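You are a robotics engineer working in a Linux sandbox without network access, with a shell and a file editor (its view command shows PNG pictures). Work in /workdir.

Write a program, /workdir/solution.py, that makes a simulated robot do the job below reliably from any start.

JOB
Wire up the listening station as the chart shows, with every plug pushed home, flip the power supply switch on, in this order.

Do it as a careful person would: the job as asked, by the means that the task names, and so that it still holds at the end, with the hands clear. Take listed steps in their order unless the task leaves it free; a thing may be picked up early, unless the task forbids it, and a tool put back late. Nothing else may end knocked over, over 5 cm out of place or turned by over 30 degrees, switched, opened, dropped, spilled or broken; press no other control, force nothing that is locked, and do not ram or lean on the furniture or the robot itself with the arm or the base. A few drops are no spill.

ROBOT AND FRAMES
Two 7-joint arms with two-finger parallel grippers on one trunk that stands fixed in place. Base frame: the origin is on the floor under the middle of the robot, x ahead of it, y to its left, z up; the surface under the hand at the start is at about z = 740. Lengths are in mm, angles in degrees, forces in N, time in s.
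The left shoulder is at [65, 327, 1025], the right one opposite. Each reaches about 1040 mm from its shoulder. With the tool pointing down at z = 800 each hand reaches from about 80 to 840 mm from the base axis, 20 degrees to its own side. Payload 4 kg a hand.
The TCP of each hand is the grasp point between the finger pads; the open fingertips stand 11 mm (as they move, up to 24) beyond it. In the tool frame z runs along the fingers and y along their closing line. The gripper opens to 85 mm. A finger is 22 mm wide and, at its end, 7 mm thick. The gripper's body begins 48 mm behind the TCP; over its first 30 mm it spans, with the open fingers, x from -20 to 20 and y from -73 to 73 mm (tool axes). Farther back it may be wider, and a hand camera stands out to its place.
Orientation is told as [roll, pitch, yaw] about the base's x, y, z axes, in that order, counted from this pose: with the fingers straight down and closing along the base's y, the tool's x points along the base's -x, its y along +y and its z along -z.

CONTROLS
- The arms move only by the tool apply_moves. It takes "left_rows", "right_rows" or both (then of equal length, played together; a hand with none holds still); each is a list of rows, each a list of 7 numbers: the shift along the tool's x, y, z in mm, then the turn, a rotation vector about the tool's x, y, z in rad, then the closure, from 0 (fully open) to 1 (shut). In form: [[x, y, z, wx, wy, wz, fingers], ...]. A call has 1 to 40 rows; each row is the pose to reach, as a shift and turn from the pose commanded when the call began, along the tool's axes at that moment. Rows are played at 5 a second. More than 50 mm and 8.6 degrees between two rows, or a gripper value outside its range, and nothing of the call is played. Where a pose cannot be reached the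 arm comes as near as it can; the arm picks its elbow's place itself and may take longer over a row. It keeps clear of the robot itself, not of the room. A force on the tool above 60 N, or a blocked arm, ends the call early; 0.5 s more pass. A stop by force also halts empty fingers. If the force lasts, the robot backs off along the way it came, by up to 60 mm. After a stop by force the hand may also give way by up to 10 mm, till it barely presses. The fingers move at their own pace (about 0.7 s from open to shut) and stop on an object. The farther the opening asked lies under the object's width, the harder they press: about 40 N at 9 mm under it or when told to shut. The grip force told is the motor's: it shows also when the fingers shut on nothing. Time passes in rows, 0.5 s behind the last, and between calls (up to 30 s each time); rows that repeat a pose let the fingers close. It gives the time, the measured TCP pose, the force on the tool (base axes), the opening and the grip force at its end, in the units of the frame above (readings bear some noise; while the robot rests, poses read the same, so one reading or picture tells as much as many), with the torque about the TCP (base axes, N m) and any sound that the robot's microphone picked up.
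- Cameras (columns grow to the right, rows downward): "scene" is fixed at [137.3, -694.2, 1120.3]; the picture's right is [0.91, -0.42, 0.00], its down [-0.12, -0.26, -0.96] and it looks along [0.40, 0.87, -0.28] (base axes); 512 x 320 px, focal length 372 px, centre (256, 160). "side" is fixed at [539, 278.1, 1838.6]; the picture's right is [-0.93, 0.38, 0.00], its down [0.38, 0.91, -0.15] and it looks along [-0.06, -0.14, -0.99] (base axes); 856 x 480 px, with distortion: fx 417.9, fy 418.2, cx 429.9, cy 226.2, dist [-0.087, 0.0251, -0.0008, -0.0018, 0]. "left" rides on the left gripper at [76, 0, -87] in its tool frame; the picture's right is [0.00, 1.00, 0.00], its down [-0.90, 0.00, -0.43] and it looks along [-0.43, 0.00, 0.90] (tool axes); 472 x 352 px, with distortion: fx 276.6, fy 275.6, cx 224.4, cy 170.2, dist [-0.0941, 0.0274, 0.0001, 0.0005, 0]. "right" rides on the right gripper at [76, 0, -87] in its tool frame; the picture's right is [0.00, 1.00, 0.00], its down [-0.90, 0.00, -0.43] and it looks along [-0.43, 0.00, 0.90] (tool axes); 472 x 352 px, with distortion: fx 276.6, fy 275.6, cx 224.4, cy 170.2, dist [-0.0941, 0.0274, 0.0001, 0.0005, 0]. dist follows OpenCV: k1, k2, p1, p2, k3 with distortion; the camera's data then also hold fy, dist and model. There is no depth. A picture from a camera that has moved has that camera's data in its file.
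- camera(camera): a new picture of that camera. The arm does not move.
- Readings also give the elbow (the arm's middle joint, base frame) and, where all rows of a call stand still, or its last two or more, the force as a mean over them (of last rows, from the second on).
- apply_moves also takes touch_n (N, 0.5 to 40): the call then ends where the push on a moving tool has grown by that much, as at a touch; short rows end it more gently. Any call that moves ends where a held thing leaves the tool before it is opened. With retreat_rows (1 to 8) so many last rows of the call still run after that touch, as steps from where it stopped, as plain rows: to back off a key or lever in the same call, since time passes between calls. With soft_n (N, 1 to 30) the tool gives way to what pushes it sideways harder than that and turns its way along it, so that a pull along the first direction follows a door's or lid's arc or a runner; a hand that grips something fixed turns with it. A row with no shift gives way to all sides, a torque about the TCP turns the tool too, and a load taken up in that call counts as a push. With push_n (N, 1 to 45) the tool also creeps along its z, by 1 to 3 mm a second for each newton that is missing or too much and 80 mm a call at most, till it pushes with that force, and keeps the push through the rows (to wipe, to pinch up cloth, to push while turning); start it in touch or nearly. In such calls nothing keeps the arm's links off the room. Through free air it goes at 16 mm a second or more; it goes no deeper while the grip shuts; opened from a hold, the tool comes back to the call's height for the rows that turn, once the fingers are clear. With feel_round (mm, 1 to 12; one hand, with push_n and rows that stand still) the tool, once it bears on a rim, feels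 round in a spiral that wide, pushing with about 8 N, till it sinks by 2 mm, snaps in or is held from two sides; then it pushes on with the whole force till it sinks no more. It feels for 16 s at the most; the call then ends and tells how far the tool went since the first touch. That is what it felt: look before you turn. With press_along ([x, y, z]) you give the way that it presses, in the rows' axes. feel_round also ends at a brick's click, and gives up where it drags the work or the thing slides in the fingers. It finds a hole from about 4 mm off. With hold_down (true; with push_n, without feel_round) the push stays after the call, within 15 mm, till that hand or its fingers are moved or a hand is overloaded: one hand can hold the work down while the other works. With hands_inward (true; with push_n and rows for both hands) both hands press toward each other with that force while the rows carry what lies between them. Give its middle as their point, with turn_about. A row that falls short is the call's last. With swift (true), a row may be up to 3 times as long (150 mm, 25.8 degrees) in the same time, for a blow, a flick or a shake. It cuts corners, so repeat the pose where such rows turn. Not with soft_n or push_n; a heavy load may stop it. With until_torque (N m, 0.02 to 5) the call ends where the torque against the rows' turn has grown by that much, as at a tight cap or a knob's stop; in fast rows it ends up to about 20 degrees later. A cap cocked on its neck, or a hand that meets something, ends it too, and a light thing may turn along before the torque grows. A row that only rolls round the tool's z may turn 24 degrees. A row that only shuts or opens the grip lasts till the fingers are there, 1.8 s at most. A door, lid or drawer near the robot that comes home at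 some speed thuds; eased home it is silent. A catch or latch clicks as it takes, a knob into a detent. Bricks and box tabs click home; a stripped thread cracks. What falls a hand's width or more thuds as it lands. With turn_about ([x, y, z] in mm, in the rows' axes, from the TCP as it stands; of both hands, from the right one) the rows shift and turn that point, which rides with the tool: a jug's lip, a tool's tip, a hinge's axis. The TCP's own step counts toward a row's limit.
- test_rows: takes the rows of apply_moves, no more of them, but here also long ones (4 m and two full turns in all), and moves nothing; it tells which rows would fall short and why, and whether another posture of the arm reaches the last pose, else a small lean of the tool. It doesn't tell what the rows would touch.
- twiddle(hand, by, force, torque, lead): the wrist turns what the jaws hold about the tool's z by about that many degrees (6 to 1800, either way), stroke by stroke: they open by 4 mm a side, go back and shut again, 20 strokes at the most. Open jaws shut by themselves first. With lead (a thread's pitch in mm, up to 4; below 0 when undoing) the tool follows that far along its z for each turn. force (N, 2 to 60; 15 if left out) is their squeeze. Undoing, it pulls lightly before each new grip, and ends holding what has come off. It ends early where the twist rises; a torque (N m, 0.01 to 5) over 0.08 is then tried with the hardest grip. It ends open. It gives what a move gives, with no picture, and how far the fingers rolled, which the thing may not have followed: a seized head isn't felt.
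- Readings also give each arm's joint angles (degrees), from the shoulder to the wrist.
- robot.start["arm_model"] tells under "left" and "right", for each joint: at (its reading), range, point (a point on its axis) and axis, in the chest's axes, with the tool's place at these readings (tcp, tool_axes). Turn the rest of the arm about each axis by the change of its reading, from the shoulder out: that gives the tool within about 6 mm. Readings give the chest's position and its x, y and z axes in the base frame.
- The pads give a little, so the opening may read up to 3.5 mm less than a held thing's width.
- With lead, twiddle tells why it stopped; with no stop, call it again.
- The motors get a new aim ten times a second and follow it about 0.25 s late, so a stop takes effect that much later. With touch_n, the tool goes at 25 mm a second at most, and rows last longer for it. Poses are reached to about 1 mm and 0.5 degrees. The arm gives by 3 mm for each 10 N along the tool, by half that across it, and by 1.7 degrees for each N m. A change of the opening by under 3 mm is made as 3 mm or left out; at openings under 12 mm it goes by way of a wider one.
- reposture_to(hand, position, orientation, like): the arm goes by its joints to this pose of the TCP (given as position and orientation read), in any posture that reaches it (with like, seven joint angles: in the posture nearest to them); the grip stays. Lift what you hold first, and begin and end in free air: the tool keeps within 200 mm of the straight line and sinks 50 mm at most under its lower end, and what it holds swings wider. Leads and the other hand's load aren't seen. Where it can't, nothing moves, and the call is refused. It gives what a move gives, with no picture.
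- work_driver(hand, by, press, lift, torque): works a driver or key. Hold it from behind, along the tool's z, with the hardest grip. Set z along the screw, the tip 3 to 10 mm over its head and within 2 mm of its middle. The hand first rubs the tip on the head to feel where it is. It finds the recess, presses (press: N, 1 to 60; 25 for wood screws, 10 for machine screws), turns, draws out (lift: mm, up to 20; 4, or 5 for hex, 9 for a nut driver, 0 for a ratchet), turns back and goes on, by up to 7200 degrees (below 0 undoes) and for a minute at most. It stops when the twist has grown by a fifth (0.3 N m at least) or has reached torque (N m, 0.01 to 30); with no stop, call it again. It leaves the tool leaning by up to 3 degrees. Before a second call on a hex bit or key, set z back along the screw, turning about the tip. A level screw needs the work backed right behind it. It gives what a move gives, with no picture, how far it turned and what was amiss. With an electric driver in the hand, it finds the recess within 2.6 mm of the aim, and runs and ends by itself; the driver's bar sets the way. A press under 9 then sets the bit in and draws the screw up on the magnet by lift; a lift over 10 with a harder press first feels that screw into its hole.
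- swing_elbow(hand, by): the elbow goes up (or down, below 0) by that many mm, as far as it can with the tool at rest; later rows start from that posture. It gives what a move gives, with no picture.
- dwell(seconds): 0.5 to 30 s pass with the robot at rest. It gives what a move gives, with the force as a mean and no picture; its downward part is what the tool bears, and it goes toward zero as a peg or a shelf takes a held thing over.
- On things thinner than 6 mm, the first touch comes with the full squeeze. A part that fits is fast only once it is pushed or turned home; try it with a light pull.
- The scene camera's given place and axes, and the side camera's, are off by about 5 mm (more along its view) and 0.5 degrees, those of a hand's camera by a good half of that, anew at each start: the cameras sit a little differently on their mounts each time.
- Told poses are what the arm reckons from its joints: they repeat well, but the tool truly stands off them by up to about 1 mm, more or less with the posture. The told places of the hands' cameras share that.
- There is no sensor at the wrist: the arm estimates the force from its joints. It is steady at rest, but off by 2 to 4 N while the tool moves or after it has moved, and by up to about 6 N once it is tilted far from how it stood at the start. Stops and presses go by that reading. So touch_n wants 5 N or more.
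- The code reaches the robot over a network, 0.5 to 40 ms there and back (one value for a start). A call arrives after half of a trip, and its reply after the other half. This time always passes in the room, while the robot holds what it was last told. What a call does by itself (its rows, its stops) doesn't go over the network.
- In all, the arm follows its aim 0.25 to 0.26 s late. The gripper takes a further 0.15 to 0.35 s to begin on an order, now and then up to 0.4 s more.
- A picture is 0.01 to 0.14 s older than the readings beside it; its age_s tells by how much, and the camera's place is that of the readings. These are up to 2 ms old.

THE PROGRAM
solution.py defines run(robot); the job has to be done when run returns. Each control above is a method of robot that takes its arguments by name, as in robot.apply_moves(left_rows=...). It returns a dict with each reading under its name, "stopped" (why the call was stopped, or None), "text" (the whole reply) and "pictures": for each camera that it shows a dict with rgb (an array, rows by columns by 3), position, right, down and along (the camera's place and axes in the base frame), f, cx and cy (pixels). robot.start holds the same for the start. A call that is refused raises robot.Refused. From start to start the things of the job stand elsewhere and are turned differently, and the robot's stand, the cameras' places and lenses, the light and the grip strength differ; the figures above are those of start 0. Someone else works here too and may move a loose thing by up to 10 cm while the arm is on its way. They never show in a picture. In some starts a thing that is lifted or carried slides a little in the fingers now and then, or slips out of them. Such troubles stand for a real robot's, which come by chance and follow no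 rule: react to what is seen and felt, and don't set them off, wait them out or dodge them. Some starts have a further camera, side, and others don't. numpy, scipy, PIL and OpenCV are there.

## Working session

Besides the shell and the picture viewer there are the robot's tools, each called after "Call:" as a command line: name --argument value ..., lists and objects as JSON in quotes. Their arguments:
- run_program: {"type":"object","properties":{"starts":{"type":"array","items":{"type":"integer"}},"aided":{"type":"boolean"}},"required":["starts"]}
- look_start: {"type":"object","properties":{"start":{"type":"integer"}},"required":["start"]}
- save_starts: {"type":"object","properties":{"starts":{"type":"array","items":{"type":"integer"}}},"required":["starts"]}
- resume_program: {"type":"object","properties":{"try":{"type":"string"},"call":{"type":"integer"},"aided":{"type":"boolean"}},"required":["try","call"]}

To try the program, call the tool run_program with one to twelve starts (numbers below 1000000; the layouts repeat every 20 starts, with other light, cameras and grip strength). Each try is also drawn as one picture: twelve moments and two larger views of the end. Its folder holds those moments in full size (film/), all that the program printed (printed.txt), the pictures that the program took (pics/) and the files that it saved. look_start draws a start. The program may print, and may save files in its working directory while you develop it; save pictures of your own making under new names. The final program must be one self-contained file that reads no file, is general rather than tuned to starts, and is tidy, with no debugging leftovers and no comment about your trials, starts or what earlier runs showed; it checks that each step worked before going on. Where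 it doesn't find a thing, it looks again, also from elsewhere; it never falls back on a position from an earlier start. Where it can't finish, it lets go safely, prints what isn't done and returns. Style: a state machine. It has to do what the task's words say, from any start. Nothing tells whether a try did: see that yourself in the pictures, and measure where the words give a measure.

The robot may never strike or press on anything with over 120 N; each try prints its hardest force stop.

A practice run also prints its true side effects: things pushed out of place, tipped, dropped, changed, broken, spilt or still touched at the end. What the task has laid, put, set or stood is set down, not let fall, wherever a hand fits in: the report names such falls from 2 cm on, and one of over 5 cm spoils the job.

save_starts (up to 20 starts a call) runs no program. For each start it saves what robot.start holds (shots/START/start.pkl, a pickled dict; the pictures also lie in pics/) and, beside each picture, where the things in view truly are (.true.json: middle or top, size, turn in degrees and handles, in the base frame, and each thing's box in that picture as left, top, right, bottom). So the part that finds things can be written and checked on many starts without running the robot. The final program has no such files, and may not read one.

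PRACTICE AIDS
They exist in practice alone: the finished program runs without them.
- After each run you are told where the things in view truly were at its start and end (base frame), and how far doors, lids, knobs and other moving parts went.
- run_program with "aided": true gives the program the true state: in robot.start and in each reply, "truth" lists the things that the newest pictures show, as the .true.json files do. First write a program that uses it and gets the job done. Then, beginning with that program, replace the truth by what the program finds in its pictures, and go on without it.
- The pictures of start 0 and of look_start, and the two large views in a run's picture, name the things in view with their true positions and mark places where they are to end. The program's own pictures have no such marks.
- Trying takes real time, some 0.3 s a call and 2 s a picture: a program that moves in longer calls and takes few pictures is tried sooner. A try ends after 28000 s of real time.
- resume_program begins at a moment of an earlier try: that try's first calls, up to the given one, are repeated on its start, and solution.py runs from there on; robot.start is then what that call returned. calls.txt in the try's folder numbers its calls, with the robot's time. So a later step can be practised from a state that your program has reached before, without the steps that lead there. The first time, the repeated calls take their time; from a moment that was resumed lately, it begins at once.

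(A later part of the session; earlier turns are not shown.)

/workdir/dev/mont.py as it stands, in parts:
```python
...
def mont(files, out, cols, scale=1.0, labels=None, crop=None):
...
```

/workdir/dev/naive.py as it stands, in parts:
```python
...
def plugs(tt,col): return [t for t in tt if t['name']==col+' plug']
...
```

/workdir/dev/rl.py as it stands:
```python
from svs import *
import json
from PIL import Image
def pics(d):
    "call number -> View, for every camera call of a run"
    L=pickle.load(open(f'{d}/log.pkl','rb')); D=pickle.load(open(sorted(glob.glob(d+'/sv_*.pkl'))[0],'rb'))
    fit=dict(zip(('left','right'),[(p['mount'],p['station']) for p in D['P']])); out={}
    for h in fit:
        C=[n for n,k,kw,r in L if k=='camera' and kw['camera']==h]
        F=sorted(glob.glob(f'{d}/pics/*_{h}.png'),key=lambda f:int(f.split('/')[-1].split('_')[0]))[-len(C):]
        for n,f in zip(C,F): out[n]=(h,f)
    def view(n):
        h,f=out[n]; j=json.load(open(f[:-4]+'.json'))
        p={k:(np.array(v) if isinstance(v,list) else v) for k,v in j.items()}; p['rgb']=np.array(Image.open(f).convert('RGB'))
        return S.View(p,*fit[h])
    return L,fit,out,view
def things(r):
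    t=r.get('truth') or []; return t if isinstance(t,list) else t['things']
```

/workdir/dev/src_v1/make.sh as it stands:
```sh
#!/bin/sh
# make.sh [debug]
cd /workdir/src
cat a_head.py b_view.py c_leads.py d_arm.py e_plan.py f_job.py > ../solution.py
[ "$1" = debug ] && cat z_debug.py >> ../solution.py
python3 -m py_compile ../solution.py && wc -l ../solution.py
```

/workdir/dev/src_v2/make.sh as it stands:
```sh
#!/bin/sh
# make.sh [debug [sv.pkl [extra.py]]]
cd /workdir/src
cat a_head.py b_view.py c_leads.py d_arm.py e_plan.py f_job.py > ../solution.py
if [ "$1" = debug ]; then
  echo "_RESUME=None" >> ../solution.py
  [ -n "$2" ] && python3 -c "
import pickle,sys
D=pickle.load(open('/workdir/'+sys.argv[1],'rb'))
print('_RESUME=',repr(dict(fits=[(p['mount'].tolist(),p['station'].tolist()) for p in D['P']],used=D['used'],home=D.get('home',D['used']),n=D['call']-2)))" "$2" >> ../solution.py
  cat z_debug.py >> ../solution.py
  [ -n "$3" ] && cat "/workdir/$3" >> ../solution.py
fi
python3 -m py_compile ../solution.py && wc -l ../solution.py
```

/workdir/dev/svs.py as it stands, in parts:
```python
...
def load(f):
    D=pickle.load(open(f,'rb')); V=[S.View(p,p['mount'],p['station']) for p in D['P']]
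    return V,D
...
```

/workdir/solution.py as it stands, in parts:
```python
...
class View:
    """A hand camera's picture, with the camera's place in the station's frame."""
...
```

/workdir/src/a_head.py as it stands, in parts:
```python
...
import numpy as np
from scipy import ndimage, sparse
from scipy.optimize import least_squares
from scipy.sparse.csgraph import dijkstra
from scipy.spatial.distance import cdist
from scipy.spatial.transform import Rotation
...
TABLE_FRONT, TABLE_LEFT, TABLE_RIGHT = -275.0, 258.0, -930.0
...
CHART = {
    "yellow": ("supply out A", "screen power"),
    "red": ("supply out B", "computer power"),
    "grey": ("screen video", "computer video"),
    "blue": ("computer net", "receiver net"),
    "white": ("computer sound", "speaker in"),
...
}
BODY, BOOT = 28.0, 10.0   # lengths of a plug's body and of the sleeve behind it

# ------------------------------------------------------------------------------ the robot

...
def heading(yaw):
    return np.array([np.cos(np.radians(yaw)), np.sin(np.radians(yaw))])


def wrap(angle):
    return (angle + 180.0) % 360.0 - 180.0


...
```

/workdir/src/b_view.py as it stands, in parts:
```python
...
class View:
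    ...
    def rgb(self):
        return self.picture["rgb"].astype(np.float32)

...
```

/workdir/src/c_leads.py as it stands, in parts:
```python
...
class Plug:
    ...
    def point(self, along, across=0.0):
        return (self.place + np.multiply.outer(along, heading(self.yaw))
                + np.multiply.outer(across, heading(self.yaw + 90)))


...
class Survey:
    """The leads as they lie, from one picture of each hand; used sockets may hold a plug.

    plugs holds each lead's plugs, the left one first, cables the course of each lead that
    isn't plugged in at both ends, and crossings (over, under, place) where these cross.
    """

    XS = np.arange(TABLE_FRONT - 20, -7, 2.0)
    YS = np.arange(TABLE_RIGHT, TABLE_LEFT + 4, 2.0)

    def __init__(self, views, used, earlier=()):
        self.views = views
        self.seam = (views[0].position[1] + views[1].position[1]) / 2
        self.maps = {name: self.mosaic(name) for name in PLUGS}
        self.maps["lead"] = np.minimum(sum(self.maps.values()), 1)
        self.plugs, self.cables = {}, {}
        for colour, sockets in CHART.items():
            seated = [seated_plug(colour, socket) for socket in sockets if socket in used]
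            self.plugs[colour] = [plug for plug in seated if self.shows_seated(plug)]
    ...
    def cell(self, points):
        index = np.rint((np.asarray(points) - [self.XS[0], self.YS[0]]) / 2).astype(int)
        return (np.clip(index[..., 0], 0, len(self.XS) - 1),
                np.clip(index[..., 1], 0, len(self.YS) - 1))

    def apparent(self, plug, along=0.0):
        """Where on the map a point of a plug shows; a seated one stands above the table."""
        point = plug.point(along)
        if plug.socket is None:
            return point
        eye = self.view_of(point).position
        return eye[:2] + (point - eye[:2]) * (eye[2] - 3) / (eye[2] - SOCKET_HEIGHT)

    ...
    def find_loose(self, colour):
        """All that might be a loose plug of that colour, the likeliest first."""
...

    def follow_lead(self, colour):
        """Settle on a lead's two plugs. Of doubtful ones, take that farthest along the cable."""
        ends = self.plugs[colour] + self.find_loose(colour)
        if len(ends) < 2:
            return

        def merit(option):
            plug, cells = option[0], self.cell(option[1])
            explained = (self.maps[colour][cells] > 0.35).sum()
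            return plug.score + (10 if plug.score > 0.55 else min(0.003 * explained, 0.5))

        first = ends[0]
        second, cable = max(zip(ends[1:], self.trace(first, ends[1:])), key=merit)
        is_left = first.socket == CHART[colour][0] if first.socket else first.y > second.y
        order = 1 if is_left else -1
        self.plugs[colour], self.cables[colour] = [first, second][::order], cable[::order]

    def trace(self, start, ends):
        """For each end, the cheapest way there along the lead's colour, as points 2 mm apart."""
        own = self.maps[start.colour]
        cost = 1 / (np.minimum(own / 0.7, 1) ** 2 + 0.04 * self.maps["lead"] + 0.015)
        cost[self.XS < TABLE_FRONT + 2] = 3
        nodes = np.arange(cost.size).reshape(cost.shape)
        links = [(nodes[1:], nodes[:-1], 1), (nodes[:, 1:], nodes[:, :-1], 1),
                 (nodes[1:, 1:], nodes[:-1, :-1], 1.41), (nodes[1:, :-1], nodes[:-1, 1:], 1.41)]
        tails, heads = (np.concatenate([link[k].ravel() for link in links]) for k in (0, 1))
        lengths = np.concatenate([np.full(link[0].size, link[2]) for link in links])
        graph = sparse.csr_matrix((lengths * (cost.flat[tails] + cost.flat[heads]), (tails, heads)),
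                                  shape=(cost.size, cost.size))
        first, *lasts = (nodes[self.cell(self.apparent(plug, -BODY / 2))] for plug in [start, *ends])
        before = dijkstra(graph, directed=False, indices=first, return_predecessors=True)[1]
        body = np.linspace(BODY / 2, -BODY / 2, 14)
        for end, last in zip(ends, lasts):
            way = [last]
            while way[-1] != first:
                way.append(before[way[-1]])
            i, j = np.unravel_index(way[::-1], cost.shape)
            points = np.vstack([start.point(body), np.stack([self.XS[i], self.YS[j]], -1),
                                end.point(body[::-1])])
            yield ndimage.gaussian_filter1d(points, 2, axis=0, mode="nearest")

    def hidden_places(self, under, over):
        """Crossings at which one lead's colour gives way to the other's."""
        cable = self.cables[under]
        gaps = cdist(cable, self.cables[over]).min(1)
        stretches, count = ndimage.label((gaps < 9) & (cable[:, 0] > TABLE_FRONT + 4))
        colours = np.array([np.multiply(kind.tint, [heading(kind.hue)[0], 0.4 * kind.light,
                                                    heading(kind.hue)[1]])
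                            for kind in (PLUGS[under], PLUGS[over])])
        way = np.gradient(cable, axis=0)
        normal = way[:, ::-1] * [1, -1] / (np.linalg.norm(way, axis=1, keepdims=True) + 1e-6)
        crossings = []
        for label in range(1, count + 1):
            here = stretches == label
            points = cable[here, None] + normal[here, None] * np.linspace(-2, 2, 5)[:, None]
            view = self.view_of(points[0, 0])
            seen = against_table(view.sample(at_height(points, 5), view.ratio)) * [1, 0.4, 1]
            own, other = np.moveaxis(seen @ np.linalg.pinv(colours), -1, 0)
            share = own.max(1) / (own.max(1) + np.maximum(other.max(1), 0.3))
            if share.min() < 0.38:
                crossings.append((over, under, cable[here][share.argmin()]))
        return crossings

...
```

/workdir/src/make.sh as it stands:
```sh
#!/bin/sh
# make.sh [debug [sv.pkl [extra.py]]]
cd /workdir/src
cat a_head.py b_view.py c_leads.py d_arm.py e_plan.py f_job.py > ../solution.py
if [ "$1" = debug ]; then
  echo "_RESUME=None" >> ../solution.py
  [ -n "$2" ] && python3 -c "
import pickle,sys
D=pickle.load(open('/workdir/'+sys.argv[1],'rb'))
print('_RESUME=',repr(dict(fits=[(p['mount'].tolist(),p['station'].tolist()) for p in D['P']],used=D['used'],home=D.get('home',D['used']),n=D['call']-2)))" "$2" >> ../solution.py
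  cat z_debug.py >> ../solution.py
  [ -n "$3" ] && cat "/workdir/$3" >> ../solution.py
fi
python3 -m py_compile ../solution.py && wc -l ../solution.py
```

Call:
run_program --starts '[31,33,34,37,38,47,59,42]' --aided true

```text
start 31: the program ran to its end; ended at 549 s after 446 calls; force stops 0; side effects: none; picture: runs/017_start31/film.png
truly, at the start (base frame, mm): yellow lead middle [437.0, 148.0, 742.0]; yellow plug middle [550.0, 127.0, 746.0], turned -117.0 degrees; yellow plug middle [519.0, 67.0, 746.0], turned -117.0 degrees; red lead middle [445.0, -130.0, 742.0]; red plug middle [558.0, -108.0, 746.0], turned -96.0 degrees; red plug middle [551.0, -175.0, 746.0], turned -96.0 degrees; grey lead middle [469.0, 294.0, 742.0]; grey plug middle [582.0, 273.0, 745.0], turned -118.0 degrees; grey plug middle [550.0, 213.0, 745.0], turned -118.0 degrees; blue lead middle [456.0, -472.0, 743.0]; blue plug middle [550.0, -401.0, 746.0], turned -70.0 degrees; blue plug middle [573.0, -465.0, 746.0], turned -70.0 degrees; white lead middle [344.0, -24.0, 741.0]; white plug middle [441.0, 42.0, 745.0], turned -73.0 degrees; white plug middle [461.0, -23.0, 745.0], turned -73.0 degrees; power supply switch middle [672.0, 235.0, 804.0], turned to -12.0 degrees (shut -12.0, open 12.0)
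truly, at the end (base frame, mm): yellow lead middle [508.0, 187.0, 752.0]; yellow plug middle [616.0, 261.0, 770.0], turned -90.0 degrees; yellow plug middle [616.0, 106.0, 770.0], turned -90.0 degrees; red lead middle [516.0, 87.0, 754.0]; red plug middle [616.0, 209.0, 770.0], turned -89.0 degrees; red plug middle [616.0, -33.0, 770.0], turned -91.0 degrees; grey lead middle [506.0, -15.0, 753.0]; grey plug middle [615.0, 50.0, 770.0], turned -90.0 degrees; grey plug middle [615.0, -75.0, 770.0], turned -90.0 degrees; blue lead middle [508.0, -206.0, 752.0]; blue plug middle [617.0, -120.0, 770.0], turned -90.0 degrees; blue plug middle [617.0, -280.0, 770.0], turned -90.0 degrees; white lead middle [514.0, -316.0, 754.0]; white plug middle [618.0, -202.0, 770.0], turned -90.0 degrees; white plug middle [617.0, -430.0, 770.0], turned -90.0 degrees; power supply switch middle [673.0, 235.0, 804.0], turned to 12.0 degrees (shut -12.0, open 12.0)
truly, parts that move: power supply switch turns from -12 (shut) to 12 (open) degrees: -12 at the start, -12 to 12 on the way, 12 at the end
hops 23 clasps 0 switch 2 odd 0

Wired up and switched on.

start 33: the program ran to its end; ended at 208 s after 152 calls; force stops 0; side effects: none; picture: runs/017_start33/film.png
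truly, at the start (base frame, mm): yellow lead middle [404.0, 146.0, 742.0]; yellow plug middle [507.0, 175.0, 746.0], turned -81.0 degrees; yellow plug middle [517.0, 108.0, 746.0], turned -81.0 degrees; red lead middle [361.0, -254.0, 742.0]; red plug middle [441.0, -171.0, 746.0], turned -61.0 degrees; red plug middle [474.0, -230.0, 746.0], turned -61.0 degrees; grey lead middle [401.0, 343.0, 742.0]; grey plug middle [516.0, 338.0, 745.0], turned -110.0 degrees; grey plug middle [493.0, 274.0, 745.0], turned -110.0 degrees; blue lead middle [421.0, -410.0, 743.0]; blue plug middle [524.0, -355.0, 746.0], turned -79.0 degrees; blue plug middle [537.0, -422.0, 746.0], turned -79.0 degrees; white lead middle [317.0, -22.0, 742.0]; white plug middle [404.0, 58.0, 745.0], turned -64.0 degrees; white plug middle [434.0, -4.0, 745.0], turned -64.0 degrees; power supply switch middle [622.0, 335.0, 804.0], turned to -12.0 degrees (shut -12.0, open 12.0)
truly, at the end (base frame, mm): yellow lead middle [459.0, 300.0, 753.0]; yellow plug middle [566.0, 361.0, 770.0], turned -90.0 degrees; yellow plug middle [566.0, 206.0, 770.0], turned -90.0 degrees; red lead middle [361.0, -254.0, 742.0]; red plug middle [441.0, -171.0, 746.0], turned -61.0 degrees; red plug middle [474.0, -230.0, 746.0], turned -61.0 degrees; grey lead middle [408.0, 483.0, 742.0]; grey plug middle [513.0, 551.0, 745.0], turned -67.0 degrees; grey plug middle [512.0, 489.0, 745.0], turned -79.0 degrees; blue lead middle [421.0, -410.0, 743.0]; blue plug middle [524.0, -355.0, 746.0], turned -79.0 degrees; blue plug middle [537.0, -422.0, 746.0], turned -79.0 degrees; white lead middle [400.0, -83.0, 742.0]; white plug middle [513.0, -49.0, 745.0], turned -90.0 degrees; white plug middle [513.0, -121.0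, 745.0], turned -93.0 degrees; power supply switch middle [622.0, 335.0, 804.0], turned to -12.0 degrees (shut -12.0, open 12.0)
truly, parts that move: power supply switch turns from -12 (shut) to 12 (open) degrees: -12 at the start, -12 to -12 on the way, -12 at the end
hops 7 clasps 0 switch 0 odd 2
188s #137    grasp -> carry_plug opening 10.8 dz 1.4 F [0, -1, 0]
Traceback (most recent call last):
  File "solution.py", line 1421, in run
    name=state.__name__; n0=px.n; t0=_time.process_time(); state=state(); c
Not done: red plug in supply out B, red plug in computer power, grey plug in screen video, grey plug in computer video, blue plug in computer net, blue plug in receiver net, white plug in computer sound, white plug in speaker in, power supply switched on

start 34: the program ran to its end; ended at 632 s after 501 calls; force stops 0; side effects: none; picture: runs/017_start34/film.png
truly, at the start (base frame, mm): yellow lead middle [436.0, 284.0, 747.0]; yellow plug middle [551.0, 265.0, 746.0], turned -116.0 degrees; yellow plug middle [522.0, 204.0, 746.0], turned -116.0 degrees; red lead middle [467.0, -79.0, 742.0]; red plug middle [580.0, -55.0, 746.0], turned -95.0 degrees; red plug middle [574.0, -123.0, 746.0], turned -95.0 degrees; grey lead middle [382.0, 379.0, 742.0]; grey plug middle [497.0, 380.0, 745.0], turned -106.0 degrees; grey plug middle [478.0, 315.0, 745.0], turned -106.0 degrees; blue lead middle [379.0, -299.0, 743.0]; blue plug middle [469.0, -223.0, 746.0], turned -67.0 degrees; blue plug middle [495.0, -286.0, 746.0], turned -67.0 degrees; white lead middle [439.0, 93.0, 742.0]; white plug middle [555.0, 110.0, 745.0], turned -98.0 degrees; white plug middle [545.0, 43.0, 745.0], turned -98.0 degrees; power supply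 switch middle [672.0, 385.0, 804.0], turned to -12.0 degrees (shut -12.0, open 12.0)
truly, at the end (base frame, mm): yellow lead middle [505.0, 337.0, 756.0]; yellow plug middle [616.0, 411.0, 770.0], turned -90.0 degrees; yellow plug middle [616.0, 256.0, 770.0], turned -90.0 degrees; red lead middle [516.0, 237.0, 754.0]; red plug middle [616.0, 359.0, 770.0], turned -89.0 degrees; red plug middle [616.0, 116.0, 770.0], turned -90.0 degrees; grey lead middle [506.0, 134.0, 752.0]; grey plug middle [615.0, 200.0, 770.0], turned -90.0 degrees; grey plug middle [615.0, 74.0, 770.0], turned -90.0 degrees; blue lead middle [507.0, -48.0, 753.0]; blue plug middle [617.0, 30.0, 770.0], turned -90.0 degrees; blue plug middle [617.0, -130.0, 770.0], turned -90.0 degrees; white lead middle [514.0, -164.0, 752.0]; white plug middle [618.0, -52.0, 770.0], turned -90.0 degrees; white plug middle [618.0, -280.0, 770.0], turned -90.0 degrees; power supply switch middle [674.0, 385.0, 804.0], turned to 12.0 degrees (shut -12.0, open 12.0)
truly, parts that move: power supply switch turns from -12 (shut) to 12 (open) degrees: -12 at the start, -12 to 12 on the way, 12 at the end
hops 26 clasps 0 switch 2 odd 0

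Wired up and switched on.

start 37: the program ran to its end; ended at 651 s after 515 calls; force stops 0; side effects: none; picture: runs/017_start37/film.png
truly, at the start (base frame, mm): yellow lead middle [365.0, 311.0, 742.0]; yellow plug middle [480.0, 299.0, 746.0], turned -113.0 degrees; yellow plug middle [453.0, 236.0, 746.0], turned -113.0 degrees; red lead middle [265.0, -135.0, 742.0]; red plug middle [373.0, -92.0, 746.0], turned -86.0 degrees; red plug middle [378.0, -160.0, 746.0], turned -86.0 degrees; grey lead middle [319.0, 460.0, 742.0]; grey plug middle [434.0, 446.0, 745.0], turned -114.0 degrees; grey plug middle [406.0, 384.0, 745.0], turned -114.0 degrees; blue lead middle [272.0, -369.0, 742.0]; blue plug middle [342.0, -276.0, 746.0], turned -54.0 degrees; blue plug middle [382.0, -331.0, 746.0], turned -54.0 degrees; white lead middle [263.0, 63.0, 742.0]; white plug middle [369.0, 114.0, 745.0], turned -81.0 degrees; white plug middle [379.0, 47.0, 745.0], turned -81.0 degrees; power supply switch middle [572.0, 385.0, 804.0], turned to -12.0 degrees (shut -12.0, open 12.0)
truly, at the end (base frame, mm): yellow lead middle [408.0, 337.0, 752.0]; yellow plug middle [516.0, 411.0, 770.0], turned -90.0 degrees; yellow plug middle [516.0, 256.0, 770.0], turned -90.0 degrees; red lead middle [417.0, 237.0, 753.0]; red plug middle [516.0, 359.0, 769.0], turned -90.0 degrees; red plug middle [516.0, 116.0, 770.0], turned -91.0 degrees; grey lead middle [406.0, 135.0, 754.0]; grey plug middle [515.0, 200.0, 770.0], turned -90.0 degrees; grey plug middle [515.0, 74.0, 770.0], turned -90.0 degrees; blue lead middle [407.0, -55.0, 753.0]; blue plug middle [517.0, 30.0, 770.0], turned -90.0 degrees; blue plug middle [517.0, -130.0, 770.0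], turned -90.0 degrees; white lead middle [414.0, -165.0, 752.0]; white plug middle [518.0, -52.0, 770.0], turned -90.0 degrees; white plug middle [518.0, -280.0, 770.0], turned -90.0 degrees; power supply switch middle [574.0, 385.0, 804.0], turned to 12.0 degrees (shut -12.0, open 12.0)
truly, parts that move: power supply switch turns from -12 (shut) to 12 (open) degrees: -12 at the start, -12 to 12 on the way, 12 at the end
hops 26 clasps 0 switch 2 odd 3
! reposture 44 left None
push False dy -0.1 yz [-0.3, 2.5] yaw 0 tilt 85 [(-6.6, -9, 2, 3), (-4.5, -14, 1, 2), (-3.6, -21, 3, 4), (-3.2, -28, 3, 1), (-2.8, -31, 3, 2), (-2.3, 
562s #439 set_aside -> set_down
Wired up and switched on.

start 38: the program ran to its end; ended at 617 s after 484 calls; force stops 0; side effects: none; picture: runs/017_start38/film.png
truly, at the start (base frame, mm): yellow lead middle [372.0, 200.0, 742.0]; yellow plug middle [488.0, 187.0, 746.0], turned -112.0 degrees; yellow plug middle [459.0, 126.0, 746.0], turned -116.0 degrees; red lead middle [402.0, -175.0, 742.0]; red plug middle [515.0, -151.0, 746.0], turned -95.0 degrees; red plug middle [509.0, -218.0, 746.0], turned -95.0 degrees; grey lead middle [370.0, 333.0, 742.0]; grey plug middle [488.0, 373.0, 745.0], turned -82.0 degrees; grey plug middle [474.0, 300.0, 745.0], turned -91.0 degrees; blue lead middle [303.0, -282.0, 742.0]; blue plug middle [388.0, -201.0, 747.0], turned -63.0 degrees; blue plug middle [418.0, -262.0, 746.0], turned -64.0 degrees; white lead middle [407.0, -44.0, 742.0]; white plug middle [523.0, -28.0, 745.0], turned -99.0 degrees; white plug middle [512.0, -95.0, 745.0], turned -99.0 degrees; power supply switch middle [622.0, 335.0, 804.0], turned to -12.0 degrees (shut -12.0, open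 12.0)
truly, at the end (base frame, mm): yellow lead middle [457.0, 288.0, 752.0]; yellow plug middle [566.0, 361.0, 770.0], turned -90.0 degrees; yellow plug middle [565.0, 206.0, 769.0], turned -90.0 degrees; red lead middle [467.0, 187.0, 753.0]; red plug middle [566.0, 309.0, 770.0], turned -90.0 degrees; red plug middle [566.0, 66.0, 770.0], turned -90.0 degrees; grey lead middle [455.0, 86.0, 754.0]; grey plug middle [565.0, 150.0, 770.0], turned -90.0 degrees; grey plug middle [565.0, 24.0, 770.0], turned -91.0 degrees; blue lead middle [457.0, -97.0, 753.0]; blue plug middle [567.0, -20.0, 770.0], turned -89.0 degrees; blue plug middle [567.0, -180.0, 770.0], turned -90.0 degrees; white lead middle [464.0, -217.0, 752.0]; white plug middle [568.0, -102.0, 770.0], turned -90.0 degrees; white plug middle [568.0, -330.0, 770.0], turned -91.0 degrees; power supply switch middle [623.0, 335.0, 804.0], turned to 12.0 degrees (shut -12.0, open 12.0)
truly, parts that move: power supply switch turns from -12 (shut) to 12 (open) degrees: -12 at the start, -12 to 12 on the way, 12 at the end
hops 24 clasps 0 switch 2 odd 1
! reposture 62 right None
Wired up and switched on.

start 47: the program ran to its end; ended at 746 s after 591 calls; force stops 0; side effects: none; picture: runs/017_start47/film.png
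truly, at the start (base frame, mm): yellow lead middle [424.0, 362.0, 744.0]; yellow plug middle [540.0, 344.0, 746.0], turned -112.0 degrees; yellow plug middle [510.0, 290.0, 746.0], turned -117.0 degrees; red lead middle [474.0, 52.0, 742.0]; red plug middle [584.0, 16.0, 746.0], turned -125.0 degrees; red plug middle [545.0, -39.0, 746.0], turned -125.0 degrees; grey lead middle [402.0, 480.0, 743.0]; grey plug middle [524.0, 511.0, 745.0], turned -91.0 degrees; grey plug middle [495.0, 453.0, 746.0], turned -82.0 degrees; blue lead middle [476.0, -206.0, 743.0]; blue plug middle [590.0, -179.0, 746.0], turned -94.0 degrees; blue plug middle [586.0, -247.0, 746.0], turned -94.0 degrees; white lead middle [396.0, 142.0, 743.0]; white plug middle [516.0, 119.0, 745.0], turned -118.0 degrees; white plug middle [467.0, 41.0, 746.0], turned -130.0 degrees; power supply switch middle [672.0, 435.0, 804.0], turned to -12.0 degrees (shut -12.0, open 12.0)
truly, at the end (base frame, mm): yellow lead middle [507.0, 387.0, 752.0]; yellow plug middle [616.0, 461.0, 770.0], turned -90.0 degrees; yellow plug middle [616.0, 306.0, 770.0], turned -90.0 degrees; red lead middle [517.0, 286.0, 753.0]; red plug middle [616.0, 409.0, 770.0], turned -90.0 degrees; red plug middle [616.0, 166.0, 770.0], turned -90.0 degrees; grey lead middle [507.0, 187.0, 754.0]; grey plug middle [615.0, 250.0, 770.0], turned -90.0 degrees; grey plug middle [615.0, 124.0, 770.0], turned -91.0 degrees; blue lead middle [507.0, -4.0, 753.0]; blue plug middle [617.0, 80.0, 770.0], turned -90.0 degrees; blue plug middle [617.0, -80.0, 770.0], turned -90.0 degrees; white lead middle [513.0, -117.0, 752.0]; white plug middle [618.0, -2.0, 770.0], turned -90.0 degrees; white plug middle [618.0, -230.0, 770.0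], turned -90.0 degrees; power supply switch middle [674.0, 435.0, 804.0], turned to 12.0 degrees (shut -12.0, open 12.0)
truly, parts that move: power supply switch turns from -12 (shut) to 12 (open) degrees: -12 at the start, -12 to 12 on the way, 12 at the end
hops 32 clasps 1 switch 2 odd 0

Wired up and switched on.

start 59: the program ran to its end; ended at 616 s after 478 calls; force stops 0; side effects: none; picture: runs/017_start59/film.png
truly, at the start (base frame, mm): yellow lead middle [443.0, 52.0, 742.0]; yellow plug middle [535.0, 106.0, 746.0], turned -66.0 degrees; yellow plug middle [563.0, 44.0, 746.0], turned -66.0 degrees; red lead middle [357.0, -231.0, 742.0]; red plug middle [473.0, -227.0, 746.0], turned -105.0 degrees; red plug middle [455.0, -292.0, 746.0], turned -105.0 degrees; grey lead middle [366.0, 230.0, 742.0]; grey plug middle [481.0, 243.0, 745.0], turned -101.0 degrees; grey plug middle [468.0, 176.0, 745.0], turned -101.0 degrees; blue lead middle [421.0, -497.0, 743.0]; blue plug middle [519.0, -433.0, 746.0], turned -74.0 degrees; blue plug middle [538.0, -498.0, 746.0], turned -74.0 degrees; white lead middle [383.0, -71.0, 742.0]; white plug middle [492.0, -28.0, 745.0], turned -85.0 degrees; white plug middle [498.0, -96.0, 745.0], turned -85.0 degrees; power supply switch middle [672.0, 235.0, 804.0], turned to -12.0 degrees (shut -12.0, open 12.0)
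truly, at the end (base frame, mm): yellow lead middle [510.0, 201.0, 752.0]; yellow plug middle [616.0, 261.0, 770.0], turned -90.0 degrees; yellow plug middle [616.0, 106.0, 770.0], turned -90.0 degrees; red lead middle [516.0, 87.0, 754.0]; red plug middle [616.0, 209.0, 770.0], turned -90.0 degrees; red plug middle [615.0, -33.0, 770.0], turned -91.0 degrees; grey lead middle [506.0, -15.0, 753.0]; grey plug middle [615.0, 50.0, 770.0], turned -90.0 degrees; grey plug middle [615.0, -76.0, 770.0], turned -90.0 degrees; blue lead middle [507.0, -198.0, 753.0]; blue plug middle [617.0, -120.0, 770.0], turned -90.0 degrees; blue plug middle [618.0, -280.0, 770.0], turned -90.0 degrees; white lead middle [514.0, -315.0, 752.0]; white plug middle [618.0, -202.0, 770.0], turned -90.0 degrees; white plug middle [618.0, -430.0, 770.0], turned -90.0 degrees; power supply switch middle [673.0, 235.0, 804.0], turned to 12.0 degrees (shut -12.0, open 12.0)
truly, parts that move: power supply switch turns from -12 (shut) to 12 (open) degrees: -12 at the start, -12 to 12 on the way, 12 at the end
hops 25 clasps 0 switch 2 odd 0

Wired up and switched on.

start 42: the program ran to its end; ended at 471 s after 369 calls; force stops 0; side effects: none; picture: runs/017_start42/film.png
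truly, at the start (base frame, mm): yellow lead middle [457.0, 134.0, 742.0]; yellow plug middle [572.0, 131.0, 746.0], turned -108.0 degrees; yellow plug middle [551.0, 66.0, 746.0], turned -108.0 degrees; red lead middle [401.0, -252.0, 742.0]; red plug middle [516.0, -256.0, 746.0], turned -109.0 degrees; red plug middle [494.0, -321.0, 746.0], turned -109.0 degrees; grey lead middle [481.0, 300.0, 742.0]; grey plug middle [591.0, 333.0, 745.0], turned -90.0 degrees; grey plug middle [590.0, 265.0, 745.0], turned -90.0 degrees; blue lead middle [466.0, -476.0, 743.0]; blue plug middle [534.0, -381.0, 746.0], turned -53.0 degrees; blue plug middle [575.0, -436.0, 746.0], turned -53.0 degrees; white lead middle [382.0, -83.0, 742.0]; white plug middle [484.0, -25.0, 745.0], turned -77.0 degrees; white plug middle [499.0, -91.0, 745.0], turned -77.0 degrees; power supply switch middle [672.0, 235.0, 804.0], turned to -12.0 degrees (shut -12.0, open 12.0)
truly, at the end (base frame, mm): yellow lead middle [508.0, 187.0, 752.0]; yellow plug middle [616.0, 261.0, 770.0], turned -90.0 degrees; yellow plug middle [616.0, 106.0, 770.0], turned -90.0 degrees; red lead middle [453.0, 141.0, 745.0]; red plug middle [552.0, 223.0, 746.0], turned -67.0 degrees; red plug middle [561.0, 147.0, 747.0], turned -79.0 degrees; grey lead middle [457.0, 386.0, 742.0]; grey plug middle [562.0, 452.0, 745.0], turned -71.0 degrees; grey plug middle [563.0, 389.0, 745.0], turned -80.0 degrees; blue lead middle [507.0, -205.0, 753.0]; blue plug middle [617.0, -120.0, 770.0], turned -90.0 degrees; blue plug middle [617.0, -280.0, 770.0], turned -90.0 degrees; white lead middle [392.0, -71.0, 742.0]; white plug middle [486.0, -28.0, 745.0], turned -80.0 degrees; white plug middle [506.0, -45.0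, 745.0], turned -65.0 degrees; power supply switch middle [672.0, 235.0, 804.0], turned to -12.0 degrees (shut -12.0, open 12.0)
truly, parts that move: power supply switch turns from -12 (shut) to 12 (open) degrees: -12 at the start, -12 to -12 on the way, -12 at the end
hops 24 clasps 0 switch 0 odd 18
284s #223    grasp -> let_go opening 0.0 dz 6.0 F [1, 0, 0]
302s #236    grasp -> let_go opening 0.0 dz 6.2 F [1, 1, 0]
321s #252    grasp -> let_go opening 0.0 dz 6.2 F [-8, 7, 32]
338s #265    grasp -> let_go opening 0.0 dz 6.0 F [0, 0, 1]
345s sv272 h4  | None white [-130, -274, 24] -> [-100, -561, 0] r  choose_cable
345s #272 choose_cable -> survey_table
Not done: red plug in supply out B, red plug in computer power, grey plug in screen video, grey plug in computer video, white plug in computer sound, white plug in speaker in, power supply switched on
```

```bash
cd /workdir; tail -n 22 runs/017_start33/dbg.txt | cut -c1-200; echo; sed -n 8,60p runs/017_start42/dbg.txt | grep -v "push True" | cut -c1-180; grep -A6 -B1 "push False" runs/017_start37/dbg.txt | cut -c1-420
```

```text
159s sv113 h2  | -420 white [-148, -339, 26] -> [-68, -456, 0] r  
184s sv131 h2  | -420 white [-176, -279, 35] -> [-68, -384, 0] r  
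 188s #137    grasp -> carry_plug opening 10.8 dz 1.4 F [0, -1, 0]
Traceback (most recent call last):
  File "solution.py", line 1421, in run
    name=state.__name__; n0=px.n; t0=_time.process_time(); state=state(); cpu=_time.process_time()-t0; h=job.hop; nx=state and state.__name__
                                                                 ~~~~~^^
  File "solution.py", line 1174, in inspect_plug
    self.unfit_arm = None if self.arrange([arm], careful, True) else arm
                             ~~~~~~~~~~~~^^^^^^^^^^^^^^^^^^^^^^
  File "solution.py", line 1127, in arrange
    if not test or arm.can_follow(*way):
                   ~~~~~~~~~~~~~~^^^^^^
  File "solution.py", line 653, in can_follow
    reply = self.rig.call("test_rows", **{f"{self.name}_rows": self.rows(np.array(path))})
  File "solution.py", line 700, in call
    reply = getattr(self.robot, control)(**arguments)
  File "solution.py", line 1389, in g
    if k=='test_rows' and 'fall short' in r['text']: s.short=getattr(s,'short',0)+1; s.short%26==1 and _say('      ! test',r['text'][:130])
                                                             ~~~~~~~~~~~~~~~~~~~~^~
TypeError: unsupported operand type(s) for +: 'function' and 'int'


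128s sv99 h2  | -50 red [-113, -491, -20] -> [-60, -256, 0] r  
149s sv114 h2 ['r>w'] | -50 red [-132, -552, -66] -> [-60, -322, -25] r  
169s sv129 h2 ['w>r', 'r>w'] | -50 red [-61, -257, 26] -> [-68, -14, 0] l  
189s sv144 h2  | -50 red [-58, -319, -34] -> [-68, -86, 0] l  
208s sv159 h2  | None blue [-96, -617, 36] -> [-100, -372, 0] r  
229s sv174 h2  | None blue [-55, -662, -50] -> receiver net r  
256s sv198 h3  | None blue [-98, -374, 31] -> computer net r  
280s sv217 h4  | None white [-129, -274, 22] -> [-100, -569, 0] r {'tilt': 0, 'gap': 5.0, 'along': -2} 
 284s #223    grasp -> let_go opening 0.0 dz 6.0 F [1, 0, 0]
296s sv230 h4  | None white [-130, -273, 25] -> [-100, -569, 0] r {'tilt': 0, 'gap': 5.0, 'along': 7} 
 302s #236    grasp -> let_go opening 0.0 dz 6.2 F [1, 1, 0]
313s sv243 h4  | None white [-130, -273, 24] -> [-100, -561, 0] r {'tilt': 0, 'gap': 5.0, 'along': 7} 
 321s #252    grasp -> let_go opening 0.0 dz 6.2 F [-8, 7, 32]
333s sv259 h4  | None white [-130, -273, 26] -> [-100, -561, 0] r {'tilt': 0, 'gap': 5.0, 'along': -9} 
 338s #265    grasp -> let_go opening 0.0 dz 6.0 F [0, 0, 1]
345s sv272 h4  | None white [-130, -274, 24] -> [-100, -561, 0] r  choose_cable
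 345s #272 choose_cable -> survey_table
350s sv275 h4  | None white [-130, -272, 26] -> [-100, -569, 0] r {'tilt': 0, 'gap': 5.0, 'along': -2} 
 354s #281    grasp -> let_go opening 0.0 dz 6.2 F [1, 0, 0]
366s sv288 h4  | None white [-130, -273, 26] -> [-100, -570, 0] r {'tilt': 0, 'gap': 5.0, 'along': -2} 
 374s #297    grasp -> let_go opening 0.0 dz 5.9 F [-9, 4, 34]
387s sv304 h4  | None white [-128, -276, 25] -> [-100, -570, 0] r {'tilt': 0, 'gap': 5.0, 'along': 7} 
 394s #313    grasp -> carry_plug opening 23.5 dz -4.8 F [0, 2, 6]
      ! call 314 stopped in row 3 (right hand): the held thing left the tool; the commanded pose is now the measured one [] None
 395s #314    carry -> let_go opening 0.0 F [-1, 0, -1]
405s sv319 h4  | None white [-127, -279, 24] -> [-100, -570, 0] r {'tilt': 0, 'gap': 5.0, 'along': 7} 
 417s #328    grasp -> carry_plug opening 21.5 dz -4.2 F [1, 0, 3]
 421s #329    carry -> let_go opening 0.0 F [1, 1, 0]
430s sv336 h4  | None white [-127, -281, 21] -> [-100, -564, 0] r  choose_cable
 430s #336 choose_cable -> survey_table
435s sv339 h4  | None white [-126, -279, 25] -> [-100, -564, 0] r {'tilt': 0, 'gap': 5.0, 'along': -9} 
 443s #348    grasp -> let_go opening 0.0 dz 6.0 F [-4, 4, 15]
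456s sv355 h4  | None white [-126, -279, 26] -> [-100, -564, 0] r {'tilt': 0, 'gap': 5.0, 'along': -2} 
 461s #361    grasp -> let_go opening 0.0 dz 6.0 F [0, 0, 0]
Stopping: the white plug can't be picked up
534s sv414 h8  | None grey [-76, -81, -22] -> computer video l  
      push False dy -0.1 yz [-0.3, 2.5] yaw 0 tilt 85 [(-6.6, -9, 2, 3), (-4.5, -14, 1, 2), (-3.6, -21, 3, 4), (-3.2, -28, 3, 1), (-2.8, -31, 3, 2), (-2.3, -32, 1, 1), (-2.0, -32, 1, 1), (-1.7, -32, 2, 0), (-1.7, -2, -2, -3)]
 562s #439 set_aside -> set_down
573s sv447 h8  | None grey [-109, -17, 75] -> [-68, -186, 0] l {'tilt': 0, 'gap': 5.0, 'along': -2} 
593s sv462 h8  | None grey [-144, -310, -29] -> computer video l  
      push True dy -0.3 yz [0.7, 0.5] yaw 0 tilt 90 [(1.1, -11, 0, 0, 'S'), (1.3, -20, 2, 1), (0.9, -3, 0, -1)]
616s sv482 h9  | None grey [-68, -186, 0] -> screen video l  
      push True dy 0.2 yz [0.2, 0.5] yaw 0 tilt 89 [(0.2, -14, 0, 1, 'S'), (0.4, -24, 2, 2), (0.0, -3, 1, -1)]
```

```bash
cd /workdir; sed -i "s/s.short=getattr(s,'short',0)+1; s.short%26==1 and/s.short=s.__dict__.get('short',0)+1; s.short%26==1 and/" src/z_debug.py; src/make.sh; python3 dev/svs.py runs/017_start42 129 144 159 174 198 217; cp dev/m.png dev/m1.png; cat > dev/t16.py <<'E'
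from rl import *
L,fit,out,view=pics('runs/017_start42')
ns=[n for n in sorted(out) if 217<n<222 or 230<n<234]
mont([view(n).rgb[::-1,::-1].astype(np.uint8) for n in ns],'dev/m2.png',2,1.5,labels=ns)
for n,k,kw,r in L:
    if 217<=n<=224 or 246<=n<=252:
        print(n,k,kw.get('touch_n'),r.get('right_position'),r.get('right_orientation'),r.get('right_opening'),r.get('right_wrist_force'),r['stopped'] and r['stopped'][:60],[ (t['centre'],t['yaw']) for t in things(r) if t['name']=='white plug'] if n in(217,224) else '')
E
python3 dev/t16.py; python3 dev/mont.py dev/m.png 1 1 dev/m1.png dev/m2.png
```

```text
1367 ../solution.py
217 camera None None None None None None [([484.0, -25.0, 745.0], -78.0), ([503.0, -38.0, 745.0], -68.0)]
218 apply_moves None [532.8, -30.5, 889.7] [0.0, 5.0, 17.9] 25.2 [1.1, 0.8, -0.9] None 
219 camera None None None None None None 
220 test_rows None None None None None None 
221 apply_moves None [499.5, -39.8, 789.8] [0.1, 0.2, 21.8] 25.2 [1.7, -0.6, -0.6] None 
222 apply_moves 12 [499.4, -40.4, 774.7] [0.3, 0.1, 21.9] 24.8 [0.7, -1.2, 1.2] stopped in row 1 (right hand): the force on the tool changed 
223 apply_moves None [499.3, -40.3, 774.8] [-0.2, 0.0, 21.9] 0.0 [0.7, 0.7, -0.3] None 
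224 apply_moves None [499.7, -40.8, 774.9] [-0.2, 0.0, 21.9] 20.8 [0.4, -0.3, 1.8] None [([484.0, -25.0, 745.0], -78.0), ([503.0, -38.0, 745.0], -66.0)]
246 test_rows None None None None None None 
247 apply_moves None [506.8, -35.7, 788.4] [-0.2, -0.1, 24.0] 25.5 [1.1, 0.0, -0.2] None 
248 apply_moves 12 [506.8, -34.2, 774.2] [0.1, -0.2, 24.1] 26.5 [-1.8, -2.2, 10.1] None 
249 apply_moves None [506.9, -32.7, 773.5] [0.9, 0.3, 23.9] 27.5 [-4.2, 0.4, 16.9] None 
250 apply_moves None [506.5, -32.8, 773.6] [0.4, -0.3, 24.1] 28.5 [-4.7, 3.2, 23.6] None 
251 apply_moves None [506.0, -31.1, 772.5] [0.6, -0.1, 24.2] 28.8 [-8.1, 6.7, 30.4] None 
252 apply_moves None [507.0, -32.1, 775.0] [-0.2, -0.2, 24.1] 0.0 [-8.1, 6.0, 33.3] None 
```

View /workdir/dev/m.png

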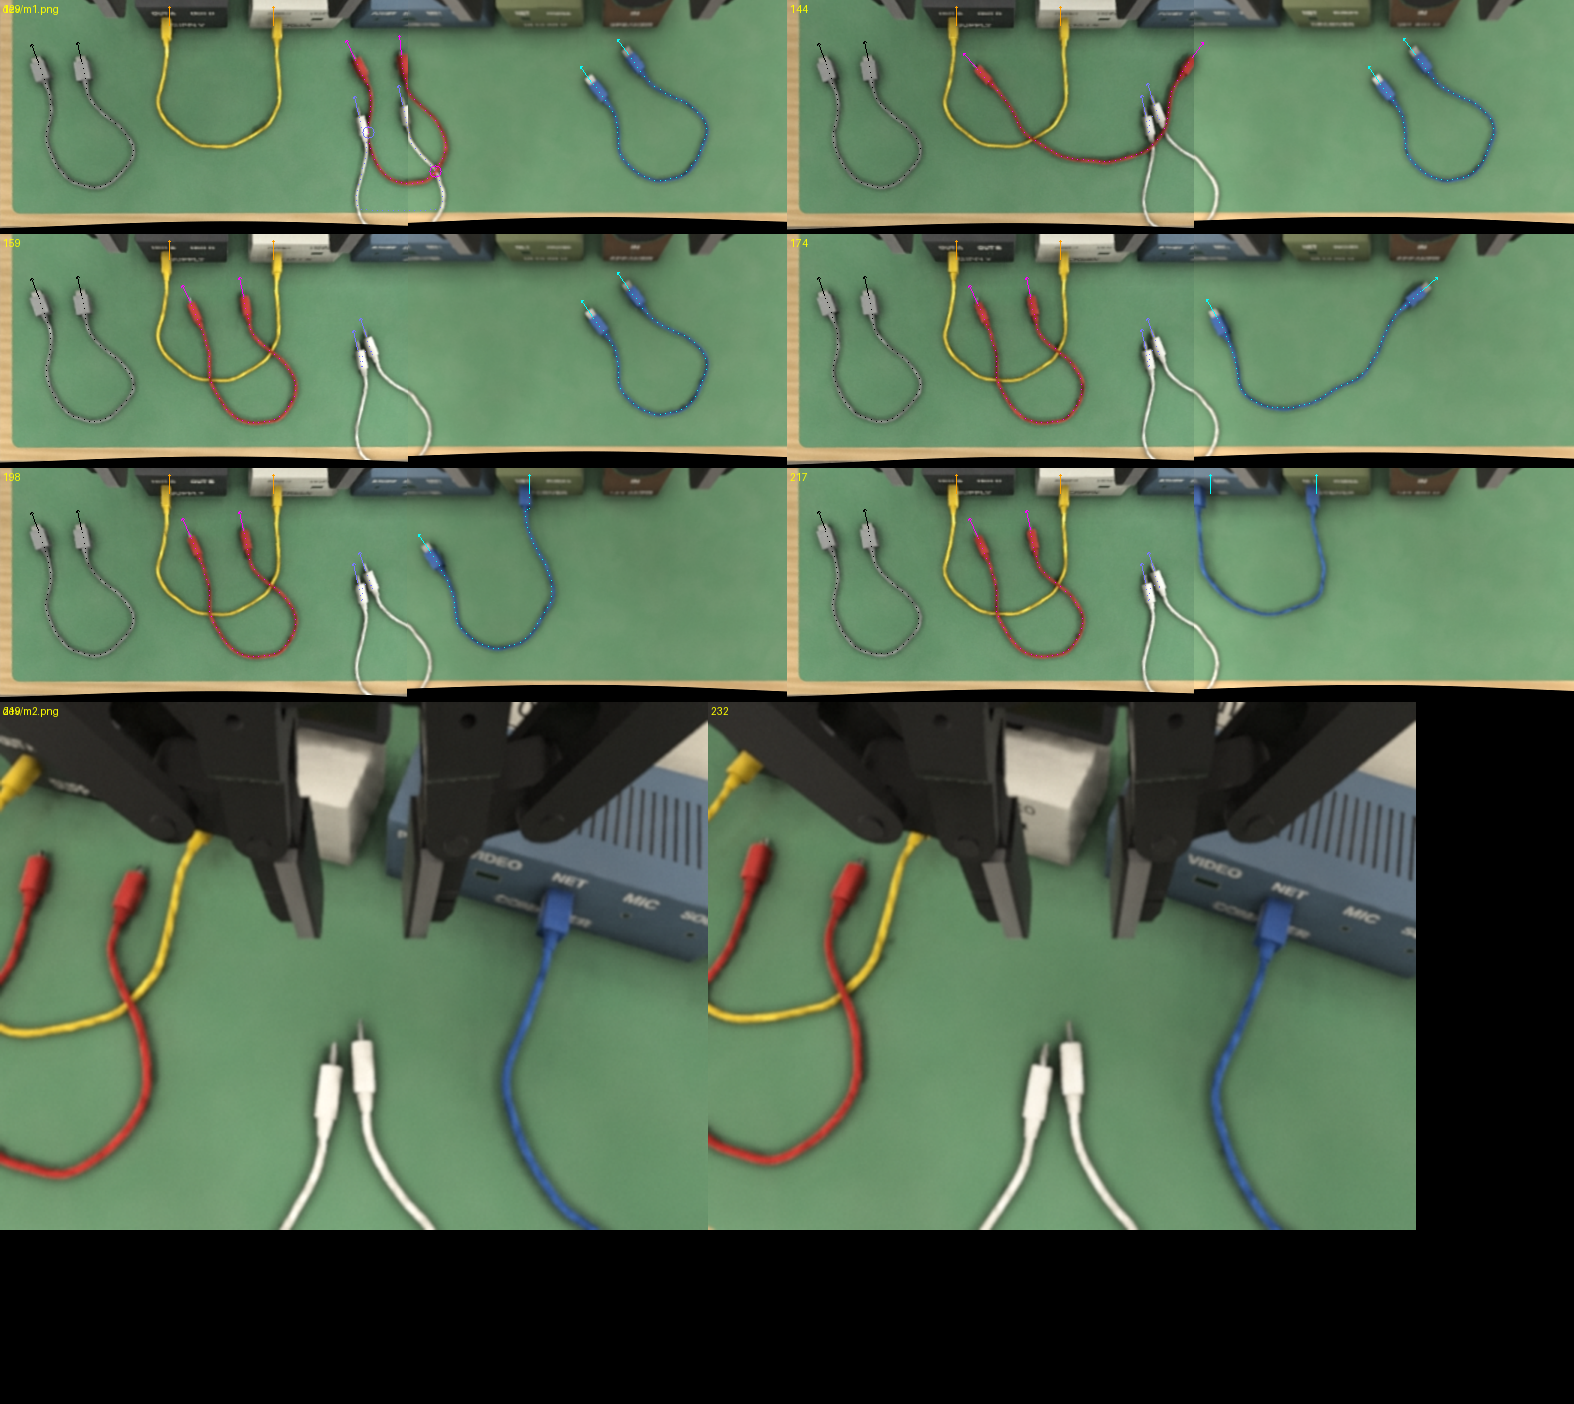

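```bash
cd /workdir; cp solution.py dev/old_solution.py; python3 - <<'E'
def sub(p,a,b,n=1):
    s=open(p).read(); assert s.count(a)>=1,(p,a); open(p,'w').write(s.replace(a,b))
p='src/c_leads.py'
s=open(p).read(); i=s.index('    def follow_lead'); j=s.index('    def hidden_places')
s=s[:i]+'''    def follow_lead(self, colour):
        """Settle on a lead's two plugs. Of doubtful ones, take that which the cable leads to."""
        ends = self.plugs[colour] + self.find_loose(colour)
        if len(ends) < 2:
            return
        first = ends[0]
        others = [plug for plug in ends[1:] if plug.score > 0.55] or ends[1:]
        second, (_, cable) = max(zip(others, self.trace(first, others)),
                                 key=lambda option: option[0].score - 0.02 * option[1][0])
        is_left = first.socket == CHART[colour][0] if first.socket else first.y > second.y
        order = 1 if is_left else -1
        self.plugs[colour], self.cables[colour] = [first, second][::order], cable[::order]

    def trace(self, start, ends):
        """For each end the best smooth way there, of a cable's length, along the lead's colour.

        A beam of ways grows step by step. Each result is a cost and points 2 mm apart.
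        """
        step, bends = 6.0, np.array([0, -6, 6, -13, 13, -24, 24])
        likeness = np.maximum(cv2.GaussianBlur(self.maps[start.colour], (0, 0), 0.7) / 0.75,
                              0.3 * self.maps["lead"])
        likeness[self.XS < TABLE_FRONT + 2] = 0.6
        goals = np.array([self.apparent(end, -BODY / 2 - BOOT) for end in ends])
        points = self.apparent(start, -BODY / 2 - BOOT)[None]
        yaws, costs = np.array([start.yaw + 180.0]), np.zeros(1)
        history, arrivals = [], []
        for length in np.arange(step, CABLE_LENGTH[1], step):
            parents, turns = np.repeat(np.arange(len(yaws)), len(bends)), np.tile(bends, len(yaws))
            yaws = yaws[parents] + turns
            points = points[parents] + step * heading(yaws).T
            seen = ndimage.map_coordinates(likeness, ((points - self.corner) / 2).T, order=1,
                                           mode="nearest")
            costs = costs[parents] + 1 - np.minimum(seen, 1) + (turns / 40) ** 2
            gaps = cdist(points, goals)
            order = np.argsort(costs + np.maximum(gaps.min(1) + length - CABLE_LENGTH[1], 0))
            bins = np.column_stack([points // 4, yaws % 360 // 20]) @ [18000, 18, 1]
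            kept = order[np.sort(np.unique(bins[order], return_index=True)[1])[:2500]]
            points, yaws, costs = points[kept], yaws[kept], costs[kept]
            history.append((points, parents[kept]))
            if length > CABLE_LENGTH[0]:
                askew = wrap(yaws[:, None] - [end.yaw for end in ends])
                totals = costs[:, None] + gaps[kept] / 2 + np.abs(askew) / 20
                arrivals.append(zip(totals.min(0), [len(history)] * len(ends), totals.argmin(0)))
        body = np.linspace(BODY / 2, -BODY / 2 - BOOT, 7)
        for end, options in zip(ends, zip(*arrivals)):
            cost, count, index = min(options)
            way = list(end.point(body))
            for points, parents in history[count - 1::-1]:
                way.append(points[index])
                index = parents[index]
            way = np.vstack([start.point(body), way[::-1]])
            yield cost, ndimage.zoom(way, (3, 1), order=1)

'''+s[j:]
open(p,'w').write(s)
sub(p,'''    YS = np.arange(TABLE_RIGHT, TABLE_LEFT + 4, 2.0)
''','''    YS = np.arange(TABLE_RIGHT, TABLE_LEFT + 4, 2.0)
    corner = np.array([XS[0], YS[0]])
''')
sub(p,"(np.asarray(points) - [self.XS[0], self.YS[0]]) / 2","(points - self.corner) / 2")
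sub('src/a_head.py','''of the sleeve behind it
''','''of the sleeve behind it
CABLE_LENGTH = (330, 500)  # least and most that a cable measures in a picture
''')
sub('src/a_head.py','from scipy import ndimage, sparse','from scipy import ndimage')
sub('src/a_head.py','from scipy.sparse.csgraph import dijkstra\n','')
E
src/make.sh; cat > dev/t17.py <<'E'
from svs import *
import old_solution as O, time
from multiprocessing import Pool
from scipy.spatial.distance import cdist
def one(f):
    D=pickle.load(open(f,'rb')); P=D['P']; t=time.process_time()
    a=S.Survey([S.View(p,p['mount'],p['station']) for p in P],D['used']); t=time.process_time()-t
    b=O.Survey([O.View(p,p['mount'],p['station']) for p in P],D['used'])
    out=[]; lens=[]
    for c in a.cables:
        if c not in b.cables: out.append((c,'new')); continue
        A,B=a.cables[c],b.cables[c]; M=cdist(A,B); ia,ib=A[:,0]>-262,B[:,0]>-262
        h=max(M.min(1)[ia].max(),M.min(0)[ib].max())
        lens.append((c,np.linalg.norm(np.diff(A,axis=0),axis=1).sum()-76,any(p.socket for p in a.plugs[c])))
        if h>(24 if lens[-1][2] else 8): out.append((c,round(h)))
    ca,cb=[sorted(x[0][0]+x[1][0] for x in s.crossings) for s in (a,b)]
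    return f,t,out,(ca,cb) if set(ca)!=set(cb) else None,lens
if __name__=='__main__':
    F=sorted(sum((glob.glob(g+'/sv_*.pkl') for g in sys.argv[1:]),[]))
    with Pool() as p: R=p.map(one,F,4)
    print(len(R),'time',np.mean([r[1] for r in R]))
    for c in S.CHART: print(c,[np.percentile([l for r in R for cc,l,s in r[4] if cc==c and s==k] or [0],[0,5,50,95,100]).round().tolist() for k in (False,True)])
    bad=[r for r in R if r[2] or r[3]]; print(len(bad))
    for r in bad[:45]: print(r[0][5:],r[2],r[3] or '')
E
nproc; OMP_NUM_THREADS=1 python3 dev/t17.py 'runs/014*' 'runs/016*' 'runs/017*'
```

```text
1380 ../solution.py
2
Still running in the background as job /tmp/bash_jobs.1000/ec5956afea89 (pid 4386).
```

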